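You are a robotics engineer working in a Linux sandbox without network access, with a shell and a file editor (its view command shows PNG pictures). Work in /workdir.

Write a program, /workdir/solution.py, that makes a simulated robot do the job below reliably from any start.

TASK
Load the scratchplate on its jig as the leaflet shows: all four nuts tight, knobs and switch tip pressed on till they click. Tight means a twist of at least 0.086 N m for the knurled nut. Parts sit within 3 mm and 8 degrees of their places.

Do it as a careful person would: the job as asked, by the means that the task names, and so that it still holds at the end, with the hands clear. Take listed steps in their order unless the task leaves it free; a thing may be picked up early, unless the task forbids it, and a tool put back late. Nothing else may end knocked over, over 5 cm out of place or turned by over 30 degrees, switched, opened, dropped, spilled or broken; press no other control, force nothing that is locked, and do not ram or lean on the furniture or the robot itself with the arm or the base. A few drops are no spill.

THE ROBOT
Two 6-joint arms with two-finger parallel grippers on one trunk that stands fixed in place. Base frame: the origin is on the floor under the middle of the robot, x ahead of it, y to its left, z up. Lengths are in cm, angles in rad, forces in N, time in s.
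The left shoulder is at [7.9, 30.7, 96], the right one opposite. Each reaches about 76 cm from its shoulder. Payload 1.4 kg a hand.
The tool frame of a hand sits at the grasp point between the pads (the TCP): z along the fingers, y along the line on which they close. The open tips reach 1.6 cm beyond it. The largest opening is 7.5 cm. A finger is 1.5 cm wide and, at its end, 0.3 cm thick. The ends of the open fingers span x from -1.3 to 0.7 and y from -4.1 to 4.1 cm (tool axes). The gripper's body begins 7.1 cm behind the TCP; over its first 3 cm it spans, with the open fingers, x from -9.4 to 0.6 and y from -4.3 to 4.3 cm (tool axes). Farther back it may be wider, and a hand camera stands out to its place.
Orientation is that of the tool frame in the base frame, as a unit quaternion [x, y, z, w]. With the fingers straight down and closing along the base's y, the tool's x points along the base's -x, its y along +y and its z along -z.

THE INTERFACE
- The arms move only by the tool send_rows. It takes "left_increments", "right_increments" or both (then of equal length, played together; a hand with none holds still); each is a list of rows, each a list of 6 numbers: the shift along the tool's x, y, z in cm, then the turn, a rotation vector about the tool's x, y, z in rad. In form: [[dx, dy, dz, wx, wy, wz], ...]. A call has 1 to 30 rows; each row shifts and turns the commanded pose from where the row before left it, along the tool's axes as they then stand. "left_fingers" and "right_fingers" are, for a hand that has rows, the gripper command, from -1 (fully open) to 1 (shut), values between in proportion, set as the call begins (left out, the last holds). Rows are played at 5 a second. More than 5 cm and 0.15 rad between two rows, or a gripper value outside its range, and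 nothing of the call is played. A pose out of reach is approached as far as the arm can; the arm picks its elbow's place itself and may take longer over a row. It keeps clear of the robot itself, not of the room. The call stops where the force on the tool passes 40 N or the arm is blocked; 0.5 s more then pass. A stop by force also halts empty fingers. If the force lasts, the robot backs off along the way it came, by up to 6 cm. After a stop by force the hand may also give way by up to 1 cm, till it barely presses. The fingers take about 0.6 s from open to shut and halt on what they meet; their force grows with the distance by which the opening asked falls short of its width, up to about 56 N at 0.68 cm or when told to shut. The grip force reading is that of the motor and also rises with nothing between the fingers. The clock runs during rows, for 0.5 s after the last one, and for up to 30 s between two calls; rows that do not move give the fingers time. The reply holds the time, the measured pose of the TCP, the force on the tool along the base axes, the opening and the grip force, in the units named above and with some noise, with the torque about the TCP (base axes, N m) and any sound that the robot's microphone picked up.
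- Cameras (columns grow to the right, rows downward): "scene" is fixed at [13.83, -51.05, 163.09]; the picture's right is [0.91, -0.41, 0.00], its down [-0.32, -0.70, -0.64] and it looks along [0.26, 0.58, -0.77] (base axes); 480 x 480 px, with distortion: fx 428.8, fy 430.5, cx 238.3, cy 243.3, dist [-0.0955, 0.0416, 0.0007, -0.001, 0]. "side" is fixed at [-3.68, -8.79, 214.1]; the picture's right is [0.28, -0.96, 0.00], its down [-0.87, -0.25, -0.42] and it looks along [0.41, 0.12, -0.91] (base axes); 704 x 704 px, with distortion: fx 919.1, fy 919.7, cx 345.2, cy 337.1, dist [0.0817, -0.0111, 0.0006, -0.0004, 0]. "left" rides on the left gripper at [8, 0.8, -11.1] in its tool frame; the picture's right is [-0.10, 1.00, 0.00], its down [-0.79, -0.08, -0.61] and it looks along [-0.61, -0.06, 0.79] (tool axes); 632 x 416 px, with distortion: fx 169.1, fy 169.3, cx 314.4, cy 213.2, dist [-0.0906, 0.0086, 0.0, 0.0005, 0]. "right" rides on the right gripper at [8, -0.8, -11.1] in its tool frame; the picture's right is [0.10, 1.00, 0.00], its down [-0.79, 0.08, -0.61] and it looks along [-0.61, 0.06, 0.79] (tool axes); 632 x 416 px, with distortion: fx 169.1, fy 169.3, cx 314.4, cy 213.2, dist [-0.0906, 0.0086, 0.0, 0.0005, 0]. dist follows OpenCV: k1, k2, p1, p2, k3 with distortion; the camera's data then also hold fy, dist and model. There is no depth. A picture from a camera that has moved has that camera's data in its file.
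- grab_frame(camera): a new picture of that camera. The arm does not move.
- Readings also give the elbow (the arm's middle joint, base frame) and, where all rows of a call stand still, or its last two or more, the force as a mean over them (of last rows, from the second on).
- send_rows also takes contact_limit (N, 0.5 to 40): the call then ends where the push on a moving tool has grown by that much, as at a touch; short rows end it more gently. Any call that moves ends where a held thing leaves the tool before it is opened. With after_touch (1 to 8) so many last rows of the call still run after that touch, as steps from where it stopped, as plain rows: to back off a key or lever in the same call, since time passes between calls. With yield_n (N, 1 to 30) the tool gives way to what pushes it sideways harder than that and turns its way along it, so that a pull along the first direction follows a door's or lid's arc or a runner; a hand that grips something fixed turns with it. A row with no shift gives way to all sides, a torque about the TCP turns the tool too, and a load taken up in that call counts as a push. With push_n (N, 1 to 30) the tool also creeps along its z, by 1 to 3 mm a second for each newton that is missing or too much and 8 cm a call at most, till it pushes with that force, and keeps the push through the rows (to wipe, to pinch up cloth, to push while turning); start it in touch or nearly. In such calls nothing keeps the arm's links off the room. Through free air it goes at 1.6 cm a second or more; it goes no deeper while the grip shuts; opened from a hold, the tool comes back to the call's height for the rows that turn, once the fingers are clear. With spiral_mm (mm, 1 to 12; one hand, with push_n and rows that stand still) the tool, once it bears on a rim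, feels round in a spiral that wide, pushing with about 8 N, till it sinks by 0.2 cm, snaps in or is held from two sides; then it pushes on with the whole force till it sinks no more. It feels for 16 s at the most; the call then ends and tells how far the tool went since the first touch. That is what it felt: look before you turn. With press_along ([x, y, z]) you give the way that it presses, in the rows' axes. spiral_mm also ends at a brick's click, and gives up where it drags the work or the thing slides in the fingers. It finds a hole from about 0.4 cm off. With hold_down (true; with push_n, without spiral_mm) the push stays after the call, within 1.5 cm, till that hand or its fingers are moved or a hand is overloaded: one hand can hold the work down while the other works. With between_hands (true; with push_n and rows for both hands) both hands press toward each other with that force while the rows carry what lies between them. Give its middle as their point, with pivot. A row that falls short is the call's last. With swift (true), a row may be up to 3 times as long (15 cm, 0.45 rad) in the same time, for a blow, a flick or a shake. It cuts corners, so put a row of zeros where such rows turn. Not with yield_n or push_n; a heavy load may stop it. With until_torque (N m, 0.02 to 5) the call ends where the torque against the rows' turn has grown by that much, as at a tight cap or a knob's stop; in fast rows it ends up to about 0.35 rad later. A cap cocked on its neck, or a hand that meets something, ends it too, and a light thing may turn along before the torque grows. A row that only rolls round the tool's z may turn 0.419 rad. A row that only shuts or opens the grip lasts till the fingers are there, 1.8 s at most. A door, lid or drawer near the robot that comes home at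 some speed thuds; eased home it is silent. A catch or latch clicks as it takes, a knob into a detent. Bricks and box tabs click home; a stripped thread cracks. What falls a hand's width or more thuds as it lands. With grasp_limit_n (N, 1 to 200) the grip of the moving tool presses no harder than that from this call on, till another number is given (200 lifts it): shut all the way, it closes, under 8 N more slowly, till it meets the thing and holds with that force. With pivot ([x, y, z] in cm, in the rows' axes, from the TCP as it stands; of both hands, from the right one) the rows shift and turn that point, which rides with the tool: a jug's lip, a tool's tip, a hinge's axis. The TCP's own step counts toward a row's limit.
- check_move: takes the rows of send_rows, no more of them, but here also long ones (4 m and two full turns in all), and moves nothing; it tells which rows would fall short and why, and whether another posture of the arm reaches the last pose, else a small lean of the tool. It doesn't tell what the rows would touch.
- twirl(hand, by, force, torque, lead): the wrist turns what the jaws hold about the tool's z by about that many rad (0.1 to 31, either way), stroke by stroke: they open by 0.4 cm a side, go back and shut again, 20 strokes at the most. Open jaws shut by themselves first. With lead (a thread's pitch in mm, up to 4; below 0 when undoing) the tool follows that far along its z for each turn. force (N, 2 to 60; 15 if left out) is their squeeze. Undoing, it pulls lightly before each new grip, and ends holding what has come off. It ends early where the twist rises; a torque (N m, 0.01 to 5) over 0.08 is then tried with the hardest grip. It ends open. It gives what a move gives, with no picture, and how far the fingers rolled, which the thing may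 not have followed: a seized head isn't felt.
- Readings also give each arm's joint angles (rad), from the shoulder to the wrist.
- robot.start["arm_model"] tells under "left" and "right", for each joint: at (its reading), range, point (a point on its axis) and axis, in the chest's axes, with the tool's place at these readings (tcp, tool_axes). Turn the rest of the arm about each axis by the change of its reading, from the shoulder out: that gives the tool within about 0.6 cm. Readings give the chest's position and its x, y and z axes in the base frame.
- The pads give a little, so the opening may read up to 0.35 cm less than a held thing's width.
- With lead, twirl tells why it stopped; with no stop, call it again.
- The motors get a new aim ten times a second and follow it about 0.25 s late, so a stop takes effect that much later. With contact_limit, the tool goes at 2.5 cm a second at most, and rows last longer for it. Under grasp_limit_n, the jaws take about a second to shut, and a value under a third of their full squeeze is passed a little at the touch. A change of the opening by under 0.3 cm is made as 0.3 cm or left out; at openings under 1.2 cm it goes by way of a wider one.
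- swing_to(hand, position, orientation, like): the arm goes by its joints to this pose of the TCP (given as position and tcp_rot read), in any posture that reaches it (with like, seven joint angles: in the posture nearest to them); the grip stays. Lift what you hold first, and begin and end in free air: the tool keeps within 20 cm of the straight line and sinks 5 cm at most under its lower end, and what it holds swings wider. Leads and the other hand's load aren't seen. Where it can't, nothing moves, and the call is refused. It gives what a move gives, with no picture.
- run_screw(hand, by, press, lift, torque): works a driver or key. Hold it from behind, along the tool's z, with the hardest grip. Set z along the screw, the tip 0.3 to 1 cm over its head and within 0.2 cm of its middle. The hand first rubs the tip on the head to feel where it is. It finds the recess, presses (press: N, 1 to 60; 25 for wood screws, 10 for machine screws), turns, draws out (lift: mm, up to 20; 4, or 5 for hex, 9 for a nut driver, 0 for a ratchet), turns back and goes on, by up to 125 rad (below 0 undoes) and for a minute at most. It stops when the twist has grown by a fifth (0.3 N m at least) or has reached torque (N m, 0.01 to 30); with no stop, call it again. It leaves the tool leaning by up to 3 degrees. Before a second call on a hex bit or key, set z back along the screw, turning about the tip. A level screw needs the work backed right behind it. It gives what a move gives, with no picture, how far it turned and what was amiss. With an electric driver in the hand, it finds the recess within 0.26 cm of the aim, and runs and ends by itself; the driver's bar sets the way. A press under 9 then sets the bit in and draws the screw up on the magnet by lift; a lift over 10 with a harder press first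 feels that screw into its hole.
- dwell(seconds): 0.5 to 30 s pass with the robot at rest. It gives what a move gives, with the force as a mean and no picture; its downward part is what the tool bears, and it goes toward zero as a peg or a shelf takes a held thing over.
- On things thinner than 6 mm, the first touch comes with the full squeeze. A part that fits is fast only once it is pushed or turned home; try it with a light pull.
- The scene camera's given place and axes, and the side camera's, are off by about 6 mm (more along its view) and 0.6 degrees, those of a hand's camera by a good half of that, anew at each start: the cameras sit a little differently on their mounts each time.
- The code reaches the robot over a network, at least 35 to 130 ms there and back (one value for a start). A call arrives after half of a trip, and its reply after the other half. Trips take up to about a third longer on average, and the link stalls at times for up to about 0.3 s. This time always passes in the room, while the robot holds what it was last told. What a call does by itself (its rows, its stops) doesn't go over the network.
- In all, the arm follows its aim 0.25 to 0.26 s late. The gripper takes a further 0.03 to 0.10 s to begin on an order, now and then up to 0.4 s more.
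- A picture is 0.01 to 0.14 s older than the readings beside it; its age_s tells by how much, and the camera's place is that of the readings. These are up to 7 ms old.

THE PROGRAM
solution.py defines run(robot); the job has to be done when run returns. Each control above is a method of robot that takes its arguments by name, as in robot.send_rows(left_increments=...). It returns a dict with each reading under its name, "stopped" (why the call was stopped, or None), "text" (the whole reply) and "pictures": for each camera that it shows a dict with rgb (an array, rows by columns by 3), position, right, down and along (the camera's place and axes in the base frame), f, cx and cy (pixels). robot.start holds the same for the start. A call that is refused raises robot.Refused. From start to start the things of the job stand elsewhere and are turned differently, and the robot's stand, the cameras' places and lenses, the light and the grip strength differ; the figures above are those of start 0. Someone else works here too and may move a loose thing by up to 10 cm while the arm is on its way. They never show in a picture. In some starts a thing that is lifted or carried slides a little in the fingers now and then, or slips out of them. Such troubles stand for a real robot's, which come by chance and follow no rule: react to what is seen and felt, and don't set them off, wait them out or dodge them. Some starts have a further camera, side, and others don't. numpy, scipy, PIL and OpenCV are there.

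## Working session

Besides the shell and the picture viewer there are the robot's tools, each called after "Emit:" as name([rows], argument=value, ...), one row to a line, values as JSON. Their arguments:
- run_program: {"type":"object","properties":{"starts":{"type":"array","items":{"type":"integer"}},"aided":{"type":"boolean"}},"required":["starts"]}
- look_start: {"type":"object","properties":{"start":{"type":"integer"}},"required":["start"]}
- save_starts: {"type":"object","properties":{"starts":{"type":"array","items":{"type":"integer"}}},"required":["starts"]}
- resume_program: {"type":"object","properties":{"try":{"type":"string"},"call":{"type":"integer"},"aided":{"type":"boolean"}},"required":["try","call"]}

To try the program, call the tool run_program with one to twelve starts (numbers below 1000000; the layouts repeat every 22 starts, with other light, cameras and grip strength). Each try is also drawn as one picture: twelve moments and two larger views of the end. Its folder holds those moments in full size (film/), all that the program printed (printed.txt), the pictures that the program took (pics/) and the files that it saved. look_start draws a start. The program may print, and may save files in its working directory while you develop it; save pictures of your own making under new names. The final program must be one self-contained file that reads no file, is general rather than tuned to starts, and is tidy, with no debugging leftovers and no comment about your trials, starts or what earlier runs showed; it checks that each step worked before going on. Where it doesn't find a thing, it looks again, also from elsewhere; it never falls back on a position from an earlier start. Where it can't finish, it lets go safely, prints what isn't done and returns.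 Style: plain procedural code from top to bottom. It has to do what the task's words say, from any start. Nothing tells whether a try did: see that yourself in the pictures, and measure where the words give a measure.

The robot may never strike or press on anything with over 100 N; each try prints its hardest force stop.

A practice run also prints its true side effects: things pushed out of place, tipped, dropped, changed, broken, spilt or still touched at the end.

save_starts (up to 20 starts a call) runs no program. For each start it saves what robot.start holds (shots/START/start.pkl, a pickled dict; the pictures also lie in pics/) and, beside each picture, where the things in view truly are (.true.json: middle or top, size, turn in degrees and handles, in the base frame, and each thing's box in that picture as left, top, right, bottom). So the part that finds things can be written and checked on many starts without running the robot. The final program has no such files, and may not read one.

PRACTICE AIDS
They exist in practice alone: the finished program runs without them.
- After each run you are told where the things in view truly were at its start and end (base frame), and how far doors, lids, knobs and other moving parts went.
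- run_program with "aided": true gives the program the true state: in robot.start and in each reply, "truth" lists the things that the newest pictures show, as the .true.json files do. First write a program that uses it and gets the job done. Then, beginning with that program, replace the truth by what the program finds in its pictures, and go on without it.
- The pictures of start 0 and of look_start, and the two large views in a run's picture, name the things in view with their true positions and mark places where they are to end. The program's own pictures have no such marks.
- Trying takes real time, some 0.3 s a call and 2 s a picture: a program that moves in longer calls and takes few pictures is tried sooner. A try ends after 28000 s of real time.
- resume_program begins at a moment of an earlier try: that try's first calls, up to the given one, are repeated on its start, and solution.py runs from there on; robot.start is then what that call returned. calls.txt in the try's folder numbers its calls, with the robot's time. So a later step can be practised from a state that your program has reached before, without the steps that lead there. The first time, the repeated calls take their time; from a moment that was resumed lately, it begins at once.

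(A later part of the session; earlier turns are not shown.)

```bash
cd /workdir && ls && wc -l src/*.py dev/hooks.py dev/e6.py && cat build.sh && cat dev/e6.py && cat src/a_core.py
```

```text
__pycache__
build.sh
dev
pics
runs
shots
solution.py
src
start0
v
  336 src/a_core.py
  330 src/b_see.py
  418 src/c_parts.py
  313 src/d_plan.py
  268 src/e_hands.py
   82 src/f_job.py
   42 dev/hooks.py
    4 dev/e6.py
 1793 total
#!/bin/bash
cd /workdir; cat src/[a-y]_*.py dev/hooks.py "$@" > solution.py; python3 -m py_compile solution.py
def main(robot):
    begin(robot); survey(); note('bench',state['bench'][:3,3],len(state['parts']),state['wall'])
    load('pickup',SLOTS);load('cap',SLOTS);load('pot',STUDS[1:3]);load('jack',STUDS[3:]);load('switch',STUDS[:1])
    look_round('left',[(-8,6),(-6,-8),(-12,-2)],10);note('CONTROLS');bring(of_kind('plate')[0],shift(0,0,4.6),lay_plate);note('END')
"""Load a scratchplate on its jig with two soft arms and their hand cameras.

Lengths are in cm. Poses are 4 x 4 matrices. The bench frame has its origin on
the bench top under the middle of the jig, x toward the pickup slots, y to the
left, z up. Each arm calibrates itself against the jig from its own pictures.
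"""
import cv2
import numpy as np
from scipy.spatial import ConvexHull
from scipy.spatial.transform import Rotation

rad = np.radians
SIDE = {"left": 1, "right": -1}
BENCH_HEIGHT = 74.0
JIG_TOP = 2.6
FULL_OPENING = 7.5
TIP_CORNER = np.array([0.6, 0.0, 1.6])
FOREARM = np.hypot(24.5, 6.0)
FOREARM_ANGLE = np.arctan2(6.0, 24.5)

state = {}


class Trouble(Exception):
    """A step did not work out."""


class Dropped(Trouble):
    """The held part has left the fingers."""


def note(*words):
    print(*words)


# ---------------------------------------------------------------- geometry

def turn(axis, angle):
    """Pose that turns about one axis; angle may be an array."""
    angle = np.asarray(angle, float)
    pose = np.zeros(angle.shape + (4, 4))
    i, j = (axis + 1) % 3, (axis + 2) % 3
    pose[..., 3, 3] = pose[..., axis, axis] = 1
    pose[..., i, i] = pose[..., j, j] = np.cos(angle)
    pose[..., j, i] = np.sin(angle)
    pose[..., i, j] = -np.sin(angle)
    return pose


def shift(x, y=None, z=0.0):
    """Pose that shifts by three numbers, by a vector or by an array of vectors."""
    way = np.asarray(x, float) if y is None else np.stack(np.broadcast_arrays(x, y, z), -1)
    pose = np.zeros(way.shape[:-1] + (4, 4)) + np.eye(4)
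    pose[..., :3, 3] = way
    return pose


def flat(x, y, yaw, z=0.0):
    return shift(x, y, z) @ turn(2, yaw)


def to_pose(six):
    pose = shift(six[:3])
    pose[:3, :3] = cv2.Rodrigues(np.array(six[3:6], float))[0]
    return pose


def to_six(pose):
    return np.concatenate([pose[..., :3, 3], Rotation.from_matrix(pose[..., :3, :3]).as_rotvec()], -1)


def inv(pose):
    return np.linalg.inv(pose)


def apply(pose, points):
    """Points moved by a pose, or one point moved by an array of poses."""
    if pose.ndim > 2:
        return pose[..., :3, :3] @ np.asarray(points, float) + pose[..., :3, 3]
    return np.asarray(points, float) @ pose[:3, :3].T + pose[:3, 3]


def wrap(angle, period=2 * np.pi):
    return (angle + period / 2) % period - period / 2


def yaw_of(pose):
    return np.arctan2(pose[..., 1, 0], pose[..., 0, 0])


def norm(vector):
    return float(np.linalg.norm(vector))


def jacobian(function, x, step=1e-5):
    value = function(x)
    return value, np.stack([(function(x + step * e) - value) / step for e in np.eye(len(x))], -1)


DOWN = turn(1, np.pi).round()


def hand_pose(corner, heading, lean, bank=0.0):
    """Tool pose with the fingers' lower corner at a point, leaning out along a heading."""
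    return shift(corner) @ turn(2, heading) @ turn(1, -lean) @ turn(0, bank) @ DOWN @ shift(-TIP_CORNER)


def hand_angles(pose):
    heading, pitch, bank = Rotation.from_matrix((pose @ DOWN)[:3, :3]).as_euler("ZYX")
    return np.array([heading, -pitch, bank])


def corner_of(pose):
    return apply(pose, TIP_CORNER)


# -------------------------------------------------------------- kinematics

LINKS = [(shift(0, 0, 0), 2, 0.0), (shift(2, 0, 0), 1, 0.0), (shift(0, 0, 26.4), 1, -np.pi / 2),
         (shift(24.5, 0, 6), 1, -np.pi / 2), (shift(0, 0, -7.4), 0, 0.0), (shift(0, 0, 0), 2, 0.0)]
WRIST = np.array([-4.4, 0, -16.63])
FLANGE = shift(WRIST) @ DOWN
CAMERA_MOUNT = {"left": to_pose([8.054, 0.787, -11.067, -0.4963, -0.5480, 1.6015]),
                "right": to_pose([8.035, -0.799, -11.053, -0.5338, -0.4840, 1.4154])}

# Arm errors: base (6), joint offsets (6), sag of the pitch joints (3), tool (6).
ERROR_SPREAD = np.array([1.5, 1.5, 1.0, 0.006, 0.006, 0.02, 0.015, 0.015, 0.015, 0.035, 0.035, 0.035,
                         0.01, 0.01, 0.01, 0.1, 0.1, 0.1, 0.005, 0.005, 0.005])


def forward(hand, joints):
    pose = shift(6, 30 * SIDE[hand], 96)
    for i, (link, axis, zero) in enumerate(LINKS):
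        pose = pose @ link @ turn(axis, joints[..., i] + zero)
    return pose @ FLANGE


def inverse(hand, pose):
    """Joint angles for read poses, and by how much the arm is too short for them."""
    x, y, z = np.moveaxis(apply(pose, WRIST) - [6, 30 * SIDE[hand], 96], -1, 0)
    azimuth = np.arctan2(y, x)
    local = turn(2, -azimuth) @ pose
    swing = np.arcsin(np.clip(local[..., 1, 2], -1, 1))
    pitch = np.arctan2(local[..., 0, 2], -local[..., 2, 2])
    roll = yaw_of(turn(0, -swing) @ turn(1, pitch) @ local @ DOWN)
    out, up = np.hypot(x, y) - 2 - 7.4 * np.sin(pitch), z + 7.4 * np.cos(pitch)
    span = np.hypot(out, up)
    bend = np.arccos(np.clip((span ** 2 - 26.4 ** 2 - FOREARM ** 2) / (2 * 26.4 * FOREARM), -1, 1))
    shoulder = np.pi / 2 - np.arctan2(up, out) - np.arctan2(FOREARM * np.sin(bend), 26.4 + FOREARM * np.cos(bend))
    elbow = bend + FOREARM_ANGLE
    return np.stack([azimuth, shoulder, elbow, np.pi - shoulder - elbow - pitch, swing, roll], -1), span - 26.4 - FOREARM


def correction(hand, joints, errors):
    """What lies between the read tool pose and the true one, in the tool frame."""
    pitches = np.cumsum(joints[..., 1:4], -1)
    hand_load = np.sin(pitches[..., 2])
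    forearm_load = np.sin(pitches[..., 1] - FOREARM_ANGLE) + 0.35 * hand_load
    bent = joints + errors[6:12]
    bent[..., 1:4] += errors[12:15] * np.stack(
        [np.sin(pitches[..., 0]) + 0.6 * forearm_load, forearm_load, hand_load], -1)
    return inv(forward(hand, joints)) @ forward(hand, bent) @ to_pose(errors[15:21])


def true_pose(hand, read):
    """Bench pose of the tool for a read pose."""
    arm = state[hand]
    base = inv(state["bench"] @ to_pose(arm["errors"][:6]))
    return base @ read @ correction(hand, inverse(hand, read)[0], arm["errors"]) @ arm["drift"]


def read_pose(hand, pose):
    """The pose that the arm has to read for the tool to be at a bench pose."""
    arm = state[hand]
    wanted = read = state["bench"] @ to_pose(arm["errors"][:6]) @ pose @ inv(arm["drift"])
    for _ in range(3):
        read = wanted @ inv(correction(hand, inverse(hand, read)[0], arm["errors"]))
    return read


def slack(hand, read):
    """Room left to the nearest limit of the arm, in rad; below zero is out of reach."""
    joints, short = inverse(hand, read)
    _, shoulder, elbow, pitch, swing, roll = np.moveaxis(joints, -1, 0)
    return np.min([elbow - 0.52 - 0.05 * np.maximum(short, 0), 2.85 - elbow, shoulder + 0.7, 1.50 - abs(pitch),
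                   1.45 - abs(swing), 2.03 - abs(roll)], 0)


def reach(hand, pose):
    return slack(hand, read_pose(hand, pose))


def calibrate(hand):
    """Fit the arm's errors to all camera poses that were measured against the jig."""
    arm = state[hand]
    sights = arm["sights"][:12] + arm["sights"][12:][-60:]
    reads, cameras, weights = (np.array(column) for column in zip(*sights))
    joints = np.array([inverse(hand, read)[0] for read in reads])
    seen = inv(cameras)

    def misses(errors):
        tool = inv(state["bench"] @ to_pose(errors[:6])) @ reads @ correction(hand, joints, errors)
        return np.einsum("nij,nj->ni", weights, to_six(seen @ tool @ arm["mount"]))

    for _ in range(3):
        miss, slope = jacobian(misses, arm["errors"])
        trust = 1 / np.sqrt(1 + (miss ** 2).sum(1) / 20) if len(sights) > 3 else np.ones(len(sights))
        rows = (slope * trust[:, None, None]).reshape(-1, len(ERROR_SPREAD))
        arm["errors"] = arm["errors"] - np.linalg.solve(
            rows.T @ rows + np.diag(ERROR_SPREAD ** -2),
            rows.T @ (miss * trust[:, None]).ravel() + arm["errors"] / ERROR_SPREAD ** 2)


# ------------------------------------------------------------------ motion

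SHAKE = np.array([0.004, 0.004, -0.007, 0.008, 0.009, 0.009])
LEAD_LIMIT = np.array([0.8, 0.8, 0.8, 0.04, 0.04, 0.04])


def reading(hand, name):
    return state["reply"][hand + "_" + name]


def measured(hand):
    pose = shift(reading(hand, "position"))
    pose[:3, :3] = Rotation.from_quat(reading(hand, "tcp_rot")).as_matrix()
    return pose


def where(hand):
    """Bench pose of the tool, by the readings."""
    return true_pose(hand, measured(hand))


def play(hand, reads, opening=None, **options):
    """Send the tool through a list of read poses; False if it was stopped."""
    arm = state[hand]
    if opening is not None:
        options[hand + "_fingers"] = float(np.clip(1 - 2 * opening / FULL_OPENING, -1, 1))
    for first in range(0, len(reads), 30):
        rows = []
        for read in reads[first:first + 30]:
            rows.append(to_six(inv(arm["command"]) @ read).tolist())
            arm["command"] = read
        state["reply"] = state["robot"].send_rows(**{hand + "_increments": rows}, **options)
        state["heard"] += [line for line in state["reply"]["text"].split("\n") if "sound" in line or "heard" in line]
        if state["reply"]["stopped"] or "out of reach" in state["reply"]["text"]:
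            note(hand, "arm stopped:", state["reply"]["stopped"] or "out of reach")
            arm["command"] = measured(hand)
            arm["aim"] = where(hand)
            if arm["held"] and "left the tool" in state["reply"]["text"]:
                raise Dropped(hand)
            return False
    return True


def between(start, end, step):
    """Tool poses from one to another, the fingertips going straight."""
    a, b = corner_of(start), corner_of(end)
    angles, change = hand_angles(start), wrap(hand_angles(end) - hand_angles(start))
    count = int(np.ceil(max(norm(b - a) / step, norm(change) / 0.12, 1)))
    shares = np.arange(1, count + 1)[:, None] / count
    return list(hand_pose(a + (b - a) * shares, *(angles + change * shares).T))


def fine_steps(start, reads):
    """The same path with no row longer than the robot allows."""
    path = []
    for read in reads:
        six = to_six(inv(start) @ read)
        count = int(np.ceil(max(norm(six[:3]) / 4.5, norm(six[3:]) / 0.14, 1)))
        path += [start @ to_pose(six * k / count) for k in range(1, count)] + [read]
        start = read
    return path


def shaken(hand, read, count=6, size=0.8):
    """A dying shake of all joints, which frees them from their friction."""
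    joints = inverse(hand, read)[0]
    rest = inv(forward(hand, joints)) @ read
    return [forward(hand, joints + SHAKE * share * (-1) ** k) @ rest
            for k, share in enumerate(np.linspace(size, 0.15, count))] + [read]


def move(hand, *poses, step=3.0, shake=0, rest=0, **options):
    """Move through bench poses. step is the way per row, one value or one for each pose."""
    arm = state[hand]
    path, last = [], arm["aim"]
    for pose, length in zip(poses, np.broadcast_to(step, len(poses))):
        path += between(last, pose, length)
        last = pose
    reads = read_pose(hand, np.array(path))
    if slack(hand, reads).min() < min(-0.12, slack(hand, arm["command"]) - 0.05):
        raise Trouble("a pose is out of reach")
    reads = fine_steps(arm["command"], shift(arm["lead"][:3]) @ reads @ to_pose([0, 0, 0, *arm["lead"][3:]]))
    arm["hurried"] = not shake and rest < 3 and norm(corner_of(last) - corner_of(arm["aim"])) > 1
    if shake:
        reads += shaken(hand, reads[-1], shake)
    arm["aim"] = last
    return play(hand, reads + reads[-1:] * rest, **options)


def lag(hand):
    """By how much the tool falls short of its aim: a shift in base axes and a turn in its own."""
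    wanted, got = read_pose(hand, state[hand]["aim"]), measured(hand)
    return np.concatenate([wanted[:3, 3] - got[:3, 3], to_six(inv(got) @ wanted)[3:]])


def settle(hand, *poses, within=0.04, tries=3, **options):
    """Move through poses in free air and correct the last one till the readings agree."""
    arm = state[hand]
    for _ in range(tries):
        if not move(hand, *poses, shake=6, **options):
            return False
        miss = lag(hand)
        if norm(miss[:3]) < within and norm(miss[3:]) < within / 6:
            break
        arm["lead"] = np.clip(arm["lead"] + 0.7 * miss, -LEAD_LIMIT, LEAD_LIMIT)
        poses, options = poses[-1:], {}
    return True


def fingers(hand, opening, force=200.0, rows=3):
    """Set the opening; at zero the fingers shut with the given force. Returns the opening read."""
    play(hand, [state[hand]["command"]] * rows, opening, grasp_limit_n=float(force))
    return reading(hand, "gripper_width")


def begin(robot):
    state.clear()
    state.update(robot=robot, reply=robot.start, heard=[], bench=shift(0, 0, BENCH_HEIGHT), parts=[], wall=np.inf,
                 ground=0.0)
    for hand in SIDE:
        state[hand] = dict(errors=np.zeros(len(ERROR_SPREAD)), drift=np.eye(4), command=measured(hand), lead=np.zeros(6),
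                           mount=CAMERA_MOUNT[hand], sights=[], finger_edges=[], hurried=False, held=None, parked=False)
        state[hand]["aim"] = where(hand)
```

```bash
cd /workdir && cat src/b_see.py
```

```text
# ---------------------------------------------------------------- pictures

EDGE_BLEED = 0.2


def project(view, points):
    """Pixels of points given in the camera's frame."""
    k1, k2, p1, p2 = view["dist"][:4]
    depth = np.maximum(points[..., 2], 1e-3)
    x, y = points[..., 0] / depth, points[..., 1] / depth
    r2 = np.minimum(x * x + y * y, 12)
    gain = 1 + k1 * r2 + k2 * r2 * r2
    return np.stack([(x * gain + 2 * p1 * x * y + p2 * (r2 + 2 * x * x)) * view["f"] + view["cx"],
                     (y * gain + p1 * (r2 + 2 * y * y) + 2 * p2 * x * y) * view["fy"] + view["cy"]], -1)


def pixels(view, points):
    """Pixels of bench points."""
    return project(view, apply(inv(view["pose"]), points))


def in_frame(view, spots, border=4):
    height, width = view["rgb"].shape[:2]
    return ((spots[..., 0] > border) & (spots[..., 0] < width - 1 - border)
            & (spots[..., 1] > border) & (spots[..., 1] < height - 1 - border))


def sample(image, spots, method=cv2.INTER_CUBIC):
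    grid = np.clip(spots, -1e4, 1e4).astype(np.float32).reshape(len(spots), -1, 2)
    values = cv2.remap(image, grid, None, method, borderMode=cv2.BORDER_REPLICATE)
    return values.reshape(spots.shape[:-1] + image.shape[2:])


def make_view(picture):
    view = {key: picture[key] for key in ("rgb", "f", "cx", "cy")}
    view["fy"] = picture.get("fy", picture["f"])
    view["dist"] = np.array(picture.get("dist", np.zeros(5)), float)
    view["soft"] = cv2.GaussianBlur(picture["rgb"].astype(np.float32), (0, 0), 0.7)
    u, _, v = np.linalg.svd(np.array([picture["right"], picture["down"], picture["along"]]).T)
    view["given"] = shift(picture["position"])
    view["given"][:3, :3] = u @ v
    view["pose"] = inv(state["bench"]) @ view["given"]
    view["hidden"] = np.zeros(picture["rgb"].shape[:2], np.uint8)
    return view


def find_edges(image, spots, normals, span):
    """The steepest fall of brightness along each normal: its place and its steepness."""
    steps = np.arange(-span - 1, span + 1.01, 0.5)
    profile = sample(image, spots[:, None] + steps[None, :, None] * normals[:, None])
    fall, steps = profile[:, :-2] - profile[:, 2:], steps[1:-1]
    best = np.clip(np.argmax(fall * np.exp(-0.3 * (steps / span) ** 2), 1), 1, len(steps) - 2)
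    before, peak, after = (fall[np.arange(len(best)), best + k] for k in (-1, 0, 1))
    offset = steps[best] + 0.5 * np.clip(0.5 * (before - after) / np.minimum(before - 2 * peak + after, -1e-6), -1, 1)
    return spots + offset[:, None] * normals, np.where(abs(offset) < span, peak, 0)


def edge_normals(view, pose, points, along, outward):
    """Pixels of edge points and the picture's normals there, pointing the outward way."""
    spots = project(view, apply(pose, points))
    tangent = project(view, apply(pose, points + 0.01 * along)) - spots
    normals = tangent[:, ::-1] * [1, -1] / (np.linalg.norm(tangent, axis=1, keepdims=True) + 1e-12)
    side = ((project(view, apply(pose, points + 0.01 * outward)) - spots) * normals).sum(1)
    return spots, normals * np.sign(side)[:, None]


# ------------------------------------------------------------- own fingers

FINGER_EDGES = [((-0.49, 0.0, 1.57), (-1.88, 0.0, -0.03), 8, (0, -1, 0)),
                ((-1.88, 0.0, -0.03), (-5.13, 0.24, -3.59), 6, (0, -1, 0)),
                ((0.64, 0.28, 1.6), (0.64, 0.76, -1.16), 8, (0, 1, 0)),
                ((0.64, 0.76, -1.16), (0.66, 2.28, -4.84), 16, (0, 1, 0)),
                ((0.6, 0.0, 1.58), (-0.49, 0.0, 1.57), 2, (0, -1, 0)),
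                ((0.6, 0.1, 1.59), (0.63, 0.18, 1.59), 1, (0, 0, 1))]
FINGER_BLOCKS = [[(0.62, 0, 1.6), (0.62, 0.28, 1.6), (-0.5, 0, 1.6), (0.64, 0.76, -1.16), (0.64, 0, -1.16),
                  (-2.9, 0.07, -1.16)],
                 [(0.64, 0.76, -1.16), (0.64, 0, -1.16), (-2.9, 0.07, -1.16), (0.66, 2.3, -4.84),
                  (0.66, 2.6, -6.7), (-7.5, 0.3, -6.0), (-7.5, 2.6, -7.0)]]
BODY_BLOCKS = [[(x, y, z) for x, z in ((0.7, -6.6), (-9.4, -7), (0.9, -10.4)) for y in (-4.9, 4.9)],
               [(x, y, z) for x in (-7.5, -1.0) for y in (-3.0, 3.0) for z in (-10, -15)]]


def on_finger(points, side, opening):
    return np.asarray(points, float) * [1, side, 1] + [0, side * opening / 2, 0]


def fit_mount(hand, view, opening):
    """Refine where the camera sits on the hand from the outline of the empty fingers."""
    arm = state[hand]
    points, along, outward = [], [], []
    for side in (1, -1):
        for start, end, count, way in FINGER_EDGES:
            start, end = on_finger([start, end], side, opening)
            for share in (np.arange(count) + 0.8) / (count + 0.6):
                points.append(start + share * (end - start))
                along.append(end - start)
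                outward.append(np.multiply(way, [1, side, 1]))
    points, along, outward = np.array(points), np.array(along), np.array(outward)
    grey = view["soft"].mean(2)
    spread = np.array([0.25, 0.25, 0.35, 0.004, 0.004, 0.004])
    offset = to_six(inv(CAMERA_MOUNT[hand]) @ arm["mount"])
    for span in (3, 2) if len(arm["finger_edges"]) > 2 else (10, 7, 5, 3, 2):
        spots, normals = edge_normals(view, inv(arm["mount"]), points, along, outward)
        found, steep = find_edges(-grey, spots, normals, span)
        good = (steep > 5) & (sample(grey, found - 1.6 * normals) < 80)
        edges = arm["finger_edges"] + [(points[good], found[good], normals[good])]
        known, seen, ways = (np.vstack(column) for column in zip(*edges))

        def misses(six):
            spots = project(view, apply(inv(CAMERA_MOUNT[hand] @ to_pose(six)), known))
            return ((spots - seen) * ways).sum(1) - EDGE_BLEED

        for _ in range(3):
            miss, slope = jacobian(misses, offset)
            weight = 4 / (1 + (miss / max(0.3, span / 5)) ** 2) / np.sqrt(len(edges))
            offset = offset - np.linalg.solve(slope.T @ (weight[:, None] * slope) + np.diag(spread ** -2),
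                                              slope.T @ (weight * miss) + offset / spread ** 2)
        arm["mount"] = CAMERA_MOUNT[hand] @ to_pose(offset)
    arm["finger_edges"] = edges


def hand_mask(hand, view, opening):
    """Pixels that the hand itself covers."""
    mask = np.zeros(view["rgb"].shape[:2], np.uint8)
    blocks = [on_finger(block, side, opening) for block in FINGER_BLOCKS for side in (1, -1)] + BODY_BLOCKS
    for block in blocks:
        spots = project(view, apply(inv(state[hand]["mount"]), block))
        cv2.fillConvexPoly(mask, cv2.convexHull(np.round(spots * 16).astype(np.int32)), 1, shift=4)
    return cv2.dilate(mask, np.ones((3, 3), np.uint8))


# ----------------------------------------------------------------- the jig

SLOTS = [(2.5, 7.6), (2.5, 2.0), (2.5, -3.6)]
STUDS = [(-4.8, 4.8), (-4.8, 0.0), (-4.8, -4.8), (-3.6, -9.5)]


def oblong(length, width, radius=0.0, middle=(0, 0), count=5):
    """Outline of a rectangle with round corners, anticlockwise."""
    outline = []
    for k, (sx, sy) in enumerate(((1, 1), (-1, 1), (-1, -1), (1, -1))):
        for angle in (k + np.linspace(0, 1, count if radius else 1)) * np.pi / 2:
            point = (sx * (length / 2 - radius) + radius * np.cos(angle), sy * (width / 2 - radius) + radius * np.sin(angle))
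            if not outline or min(norm(np.subtract(point, outline[i])) for i in (0, -1)) > 1e-6:
                outline.append(point)
    return np.array(outline) + middle


def disc(diameter, middle=(0, 0), count=24):
    angles = np.arange(count) * 2 * np.pi / count
    return np.c_[np.cos(angles), np.sin(angles)] * diameter / 2 + middle


def pot_pocket(middle):
    angles = np.linspace(-1.78, 1.78, 15)
    return np.vstack([np.c_[np.cos(angles), np.sin(angles)] * 1.235, [(-1.945, 0.845), (-1.945, -0.845)]]) + middle


JIG_OUTLINE = oblong(18.0, 26.6, 0.86)
POCKETS = ([oblong(8.44, 2.49, 1.245, slot, 7) for slot in SLOTS]
           + [oblong(1.7, 1.9, 0, STUDS[0]), pot_pocket(STUDS[1]), pot_pocket(STUDS[2]), oblong(2.48, 1.99, 0, STUDS[3])])


def edge_points(outline, height, spacing, sign=1):
    """Points, tangents and outward normals along an anticlockwise outline."""
    rows = []
    for start, end in zip(outline, np.roll(outline, -1, 0)):
        length = norm(end - start)
        dx, dy = (end - start) / length
        count = max(1, int(round(length / spacing)))
        for share in (np.arange(count) + 0.75) / (count + 0.5):
            rows.append([[*(start + share * (end - start)), height], [dx, dy, 0], [sign * dy, -sign * dx, 0]])
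    return np.array(rows)


JIG_EDGES = np.vstack([edge_points(JIG_OUTLINE, JIG_TOP, 0.55)]
                      + [edge_points(pocket, JIG_TOP, 0.45, -1) for pocket in POCKETS])


def track_jig(view, pose, spans, spread, edges=JIG_EDGES):
    """Camera pose from the jig's edges: the pose, its information matrix, the edges that agree and that show."""
    points, along, outward = edges.transpose(1, 0, 2)
    red, warmth = view["soft"][..., 0].copy(), view["soft"][..., 0] - view["soft"][..., 2]
    hidden = cv2.dilate(view["hidden"], np.ones((5, 5), np.uint8))
    offset = np.zeros(6)
    for span in spans:
        into = inv(pose @ to_pose(offset))
        spots, normals = edge_normals(view, into, points, along, outward)
        found, steep = find_edges(red, spots, normals, span)
        inside = sample(red, found - 2 * normals)
        usable = (apply(into, points)[:, 2] > 1) & in_frame(view, spots) & (sample(hidden, spots, cv2.INTER_NEAREST) == 0)
        good = usable & (steep > 6) & (sample(warmth, found - 2 * normals) > 0.27 * inside)
        if good.sum() < 25:
            return pose, np.zeros((6, 6)), 0, int(usable.sum())

        def misses(six):
            spots = project(view, apply(inv(pose @ to_pose(six)), points[good]))
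            return ((spots - found[good]) * normals[good]).sum(1) + EDGE_BLEED

        for _ in range(3):
            miss, slope = jacobian(misses, offset)
            weight = 4 / (1 + (miss / max(0.3, span / 6)) ** 2)
            information = slope.T @ (weight[:, None] * slope)
            offset = offset - np.linalg.solve(information + np.diag(spread ** -2),
                                              slope.T @ (weight * miss) + offset / spread ** 2)
    return pose @ to_pose(offset), information, int((abs(miss) < 0.7).sum()), int(usable.sum())


def catch_jig(view, pose, edges=JIG_EDGES):
    """Like track_jig, but from a camera pose that may be several degrees off."""
    points, _, outward = edges.transpose(1, 0, 2)
    soft = cv2.GaussianBlur(view["soft"], (0, 0), 1.4)
    woodiness = np.clip(soft[..., 0] - soft[..., 2], 0, None) * soft[..., 0]
    sides = np.stack([apply(inv(pose), points + k * outward) for k in (-0.5, 0.5)])
    scores = []
    for a in np.linspace(-0.16, 0.16, 19):
        for b in np.linspace(-0.16, 0.16, 19):
            for c in (-0.08, 0.0, 0.08):
                values = sample(woodiness, project(view, apply(to_pose([0, 0, 0, a, b, c]), sides)), cv2.INTER_LINEAR)
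                scores.append(((values[0] - values[1]).sum(), (a, b, c)))
    spread = np.array([3, 3, 3, 0.2, 0.2, 0.2])
    fits = [track_jig(view, pose @ inv(to_pose([0, 0, 0, *angles])), (12, 8, 6, 4, 3, 2, 2), spread, edges)
            for _, angles in sorted(scores, reverse=True)[:4]]
    return max(fits, key=lambda fit: fit[2])


def look(hand, steady=True):
    """A picture of a hand's camera, with its bench pose and that of the tool. steady: the hand touches nothing."""
    arm = state[hand]
    if arm["hurried"]:
        state["reply"], arm["hurried"] = state["robot"].dwell(seconds=0.5), False
    view = make_view(state["robot"].grab_frame(camera=hand)["pictures"][hand])
    view["hand"], view["opening"] = hand, reading(hand, "gripper_width")
    if arm["held"] is None and view["opening"] > 4.5 and len(arm["finger_edges"]) < 10:
        fit_mount(hand, view, view["opening"])
    view["mount"], view["hidden"] = arm["mount"], hand_mask(hand, view, view["opening"])
    view["read"] = view["given"] @ inv(CAMERA_MOUNT[hand])
    view["read"][:3, 3] = reading(hand, "position")
    view["pose"] = true_pose(hand, view["read"]) @ arm["mount"]
    locate(view, steady)
    return view


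def locate(view, steady):
    """Correct a view's pose by the jig, where that shows, and teach the arm from it."""
    hand, arm = view["hand"], state[view["hand"]]
    carry(hand, view["pose"] @ inv(arm["mount"]))
    shown = np.ones(len(JIG_EDGES), bool)
    for planes in solids(state["parts"]):
        shown &= ~behind(JIG_EDGES[:, 0], view["pose"][:3, 3], planes, -0.15)
    if len(arm["sights"]) < 3:
        pose, information, agreeing, usable = catch_jig(view, view["pose"], JIG_EDGES[shown])
    else:
        spread = np.array([0.15, 0.15, 0.15, 0.006, 0.006, 0.006]) * (1 if len(arm["sights"]) > 7 else 4)
        pose, information, agreeing, usable = track_jig(view, view["pose"], (5, 3, 2, 2), spread, JIG_EDGES[shown])
    view["fixed"], view["agree"] = agreeing > max(40 if arm["sights"] else 90, 0.65 * usable), (agreeing, usable)
    if view["fixed"]:
        view["pose"] = pose
        if steady:
            cover = inv(information + np.eye(6)) + np.diag(np.array([0.05, 0.05, 0.05, 0.0015, 0.0015, 0.0015]) ** 2)
            arm["sights"].append((view["read"], pose, np.linalg.cholesky(inv(cover)).T))
            calibrate(hand)
        arm["drift"] = arm["drift"] @ inv(true_pose(hand, view["read"])) @ pose @ inv(arm["mount"])
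    view["tool"] = view["pose"] @ inv(arm["mount"])
    carry(hand, view["tool"])


def from_above(view, height, xs, ys):
    """The picture laid out on a level plane, rows along x, and where it is valid."""
    grid = np.stack([*np.meshgrid(xs, ys, indexing="ij"), np.full((len(xs), len(ys)), height)], -1)
    points = apply(inv(view["pose"]), grid)
    spots = project(view, points)
    valid = (points[..., 2] > 1) & in_frame(view, spots, 1) & (sample(view["hidden"], spots, cv2.INTER_NEAREST) == 0)
    return sample(view["soft"], spots, cv2.INTER_LINEAR), valid


def jig_guesses(view):
    """Scored places (x, y, yaw) where the view shows something like the jig."""
    cell = 0.5
    xs, ys = np.arange(5, 105, cell), np.arange(-70, 90, cell)
    image, valid = from_above(view, JIG_TOP, xs, ys)
    wood = ((image[..., 0] > 1.45 * image[..., 2]) & (image[..., 0] > 1.03 * image[..., 1])
            & (image[..., 1] > 0.68 * image[..., 0]) & (image[..., 0] > 100))
    evidence = np.where(valid, np.where(wood, 1.0, -1.0), 0).astype(np.float32)
    guesses = []
    for yaw in np.arange(-np.pi, np.pi, rad(6)):
        stencil = np.zeros((81, 81), np.float32)
        for outlines, value in (([oblong(22, 30.6, 2)], -1.2), ([JIG_OUTLINE], 1), (POCKETS, -3)):
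            for outline in outlines:
                spots = outline @ turn(2, yaw)[:2, :2].T / cell + 40
                cv2.fillConvexPoly(stencil, np.round(spots[:, ::-1] * 16).astype(np.int32), value, shift=4)
        scores = cv2.filter2D(evidence, -1, stencil - 0.15 * (stencil > 0), borderType=cv2.BORDER_CONSTANT)
        i, j = np.unravel_index(np.argmax(scores), scores.shape)
        guesses.append((float(scores[i, j]), xs[i], ys[j], yaw))
    return sorted(guesses, reverse=True)[:2]


def set_bench(pose):
    aims = {hand: read_pose(hand, state[hand]["aim"]) for hand in SIDE}
    state["bench"] = pose
    for hand in SIDE:
        state[hand]["aim"] = true_pose(hand, aims[hand])


def find_jig():
    """Set the bench frame: guess from all cameras, confirm with the left hand's."""
    robot, level = state["robot"], shift(0, 0, BENCH_HEIGHT)
    fixed = [name for name in robot.start["pictures"] if name not in SIDE]
    for corner, heading in (((40, 26, 19), 0.0), ((34, 20, 20), -0.35), ((32, 28, 20), 0.45), ((46, 18, 20), -0.2)):
        set_bench(level)
        move("left", hand_pose(corner, heading, 0.35), rest=3)
        views = [make_view(robot.grab_frame(camera=name)["pictures"][name]) for name in fixed]
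        view = make_view(robot.grab_frame(camera="left")["pictures"]["left"])
        fit_mount("left", view, reading("left", "gripper_width"))
        view["hidden"] = hand_mask("left", view, reading("left", "gripper_width"))
        for _, x, y, yaw in sorted(sum((jig_guesses(one) for one in views + [view]), []), reverse=True):
            bench = level @ flat(x, y, yaw)
            pose, _, agreeing, usable = catch_jig(view, inv(bench) @ view["given"])
            if agreeing > max(150, 0.55 * usable):
                for one in views:
                    seen, _, count, _ = track_jig(one, inv(bench) @ one["given"], (4, 3, 2, 2),
                                                  np.array([1, 1, 1, 0.03, 0.03, 0.05]))
                    if count > 200:
                        found = one["given"] @ inv(seen)
                        bench = level @ flat(found[0, 3], found[1, 3], yaw_of(found))
                set_bench(bench)
                return
    raise Trouble("the jig was not found")
```

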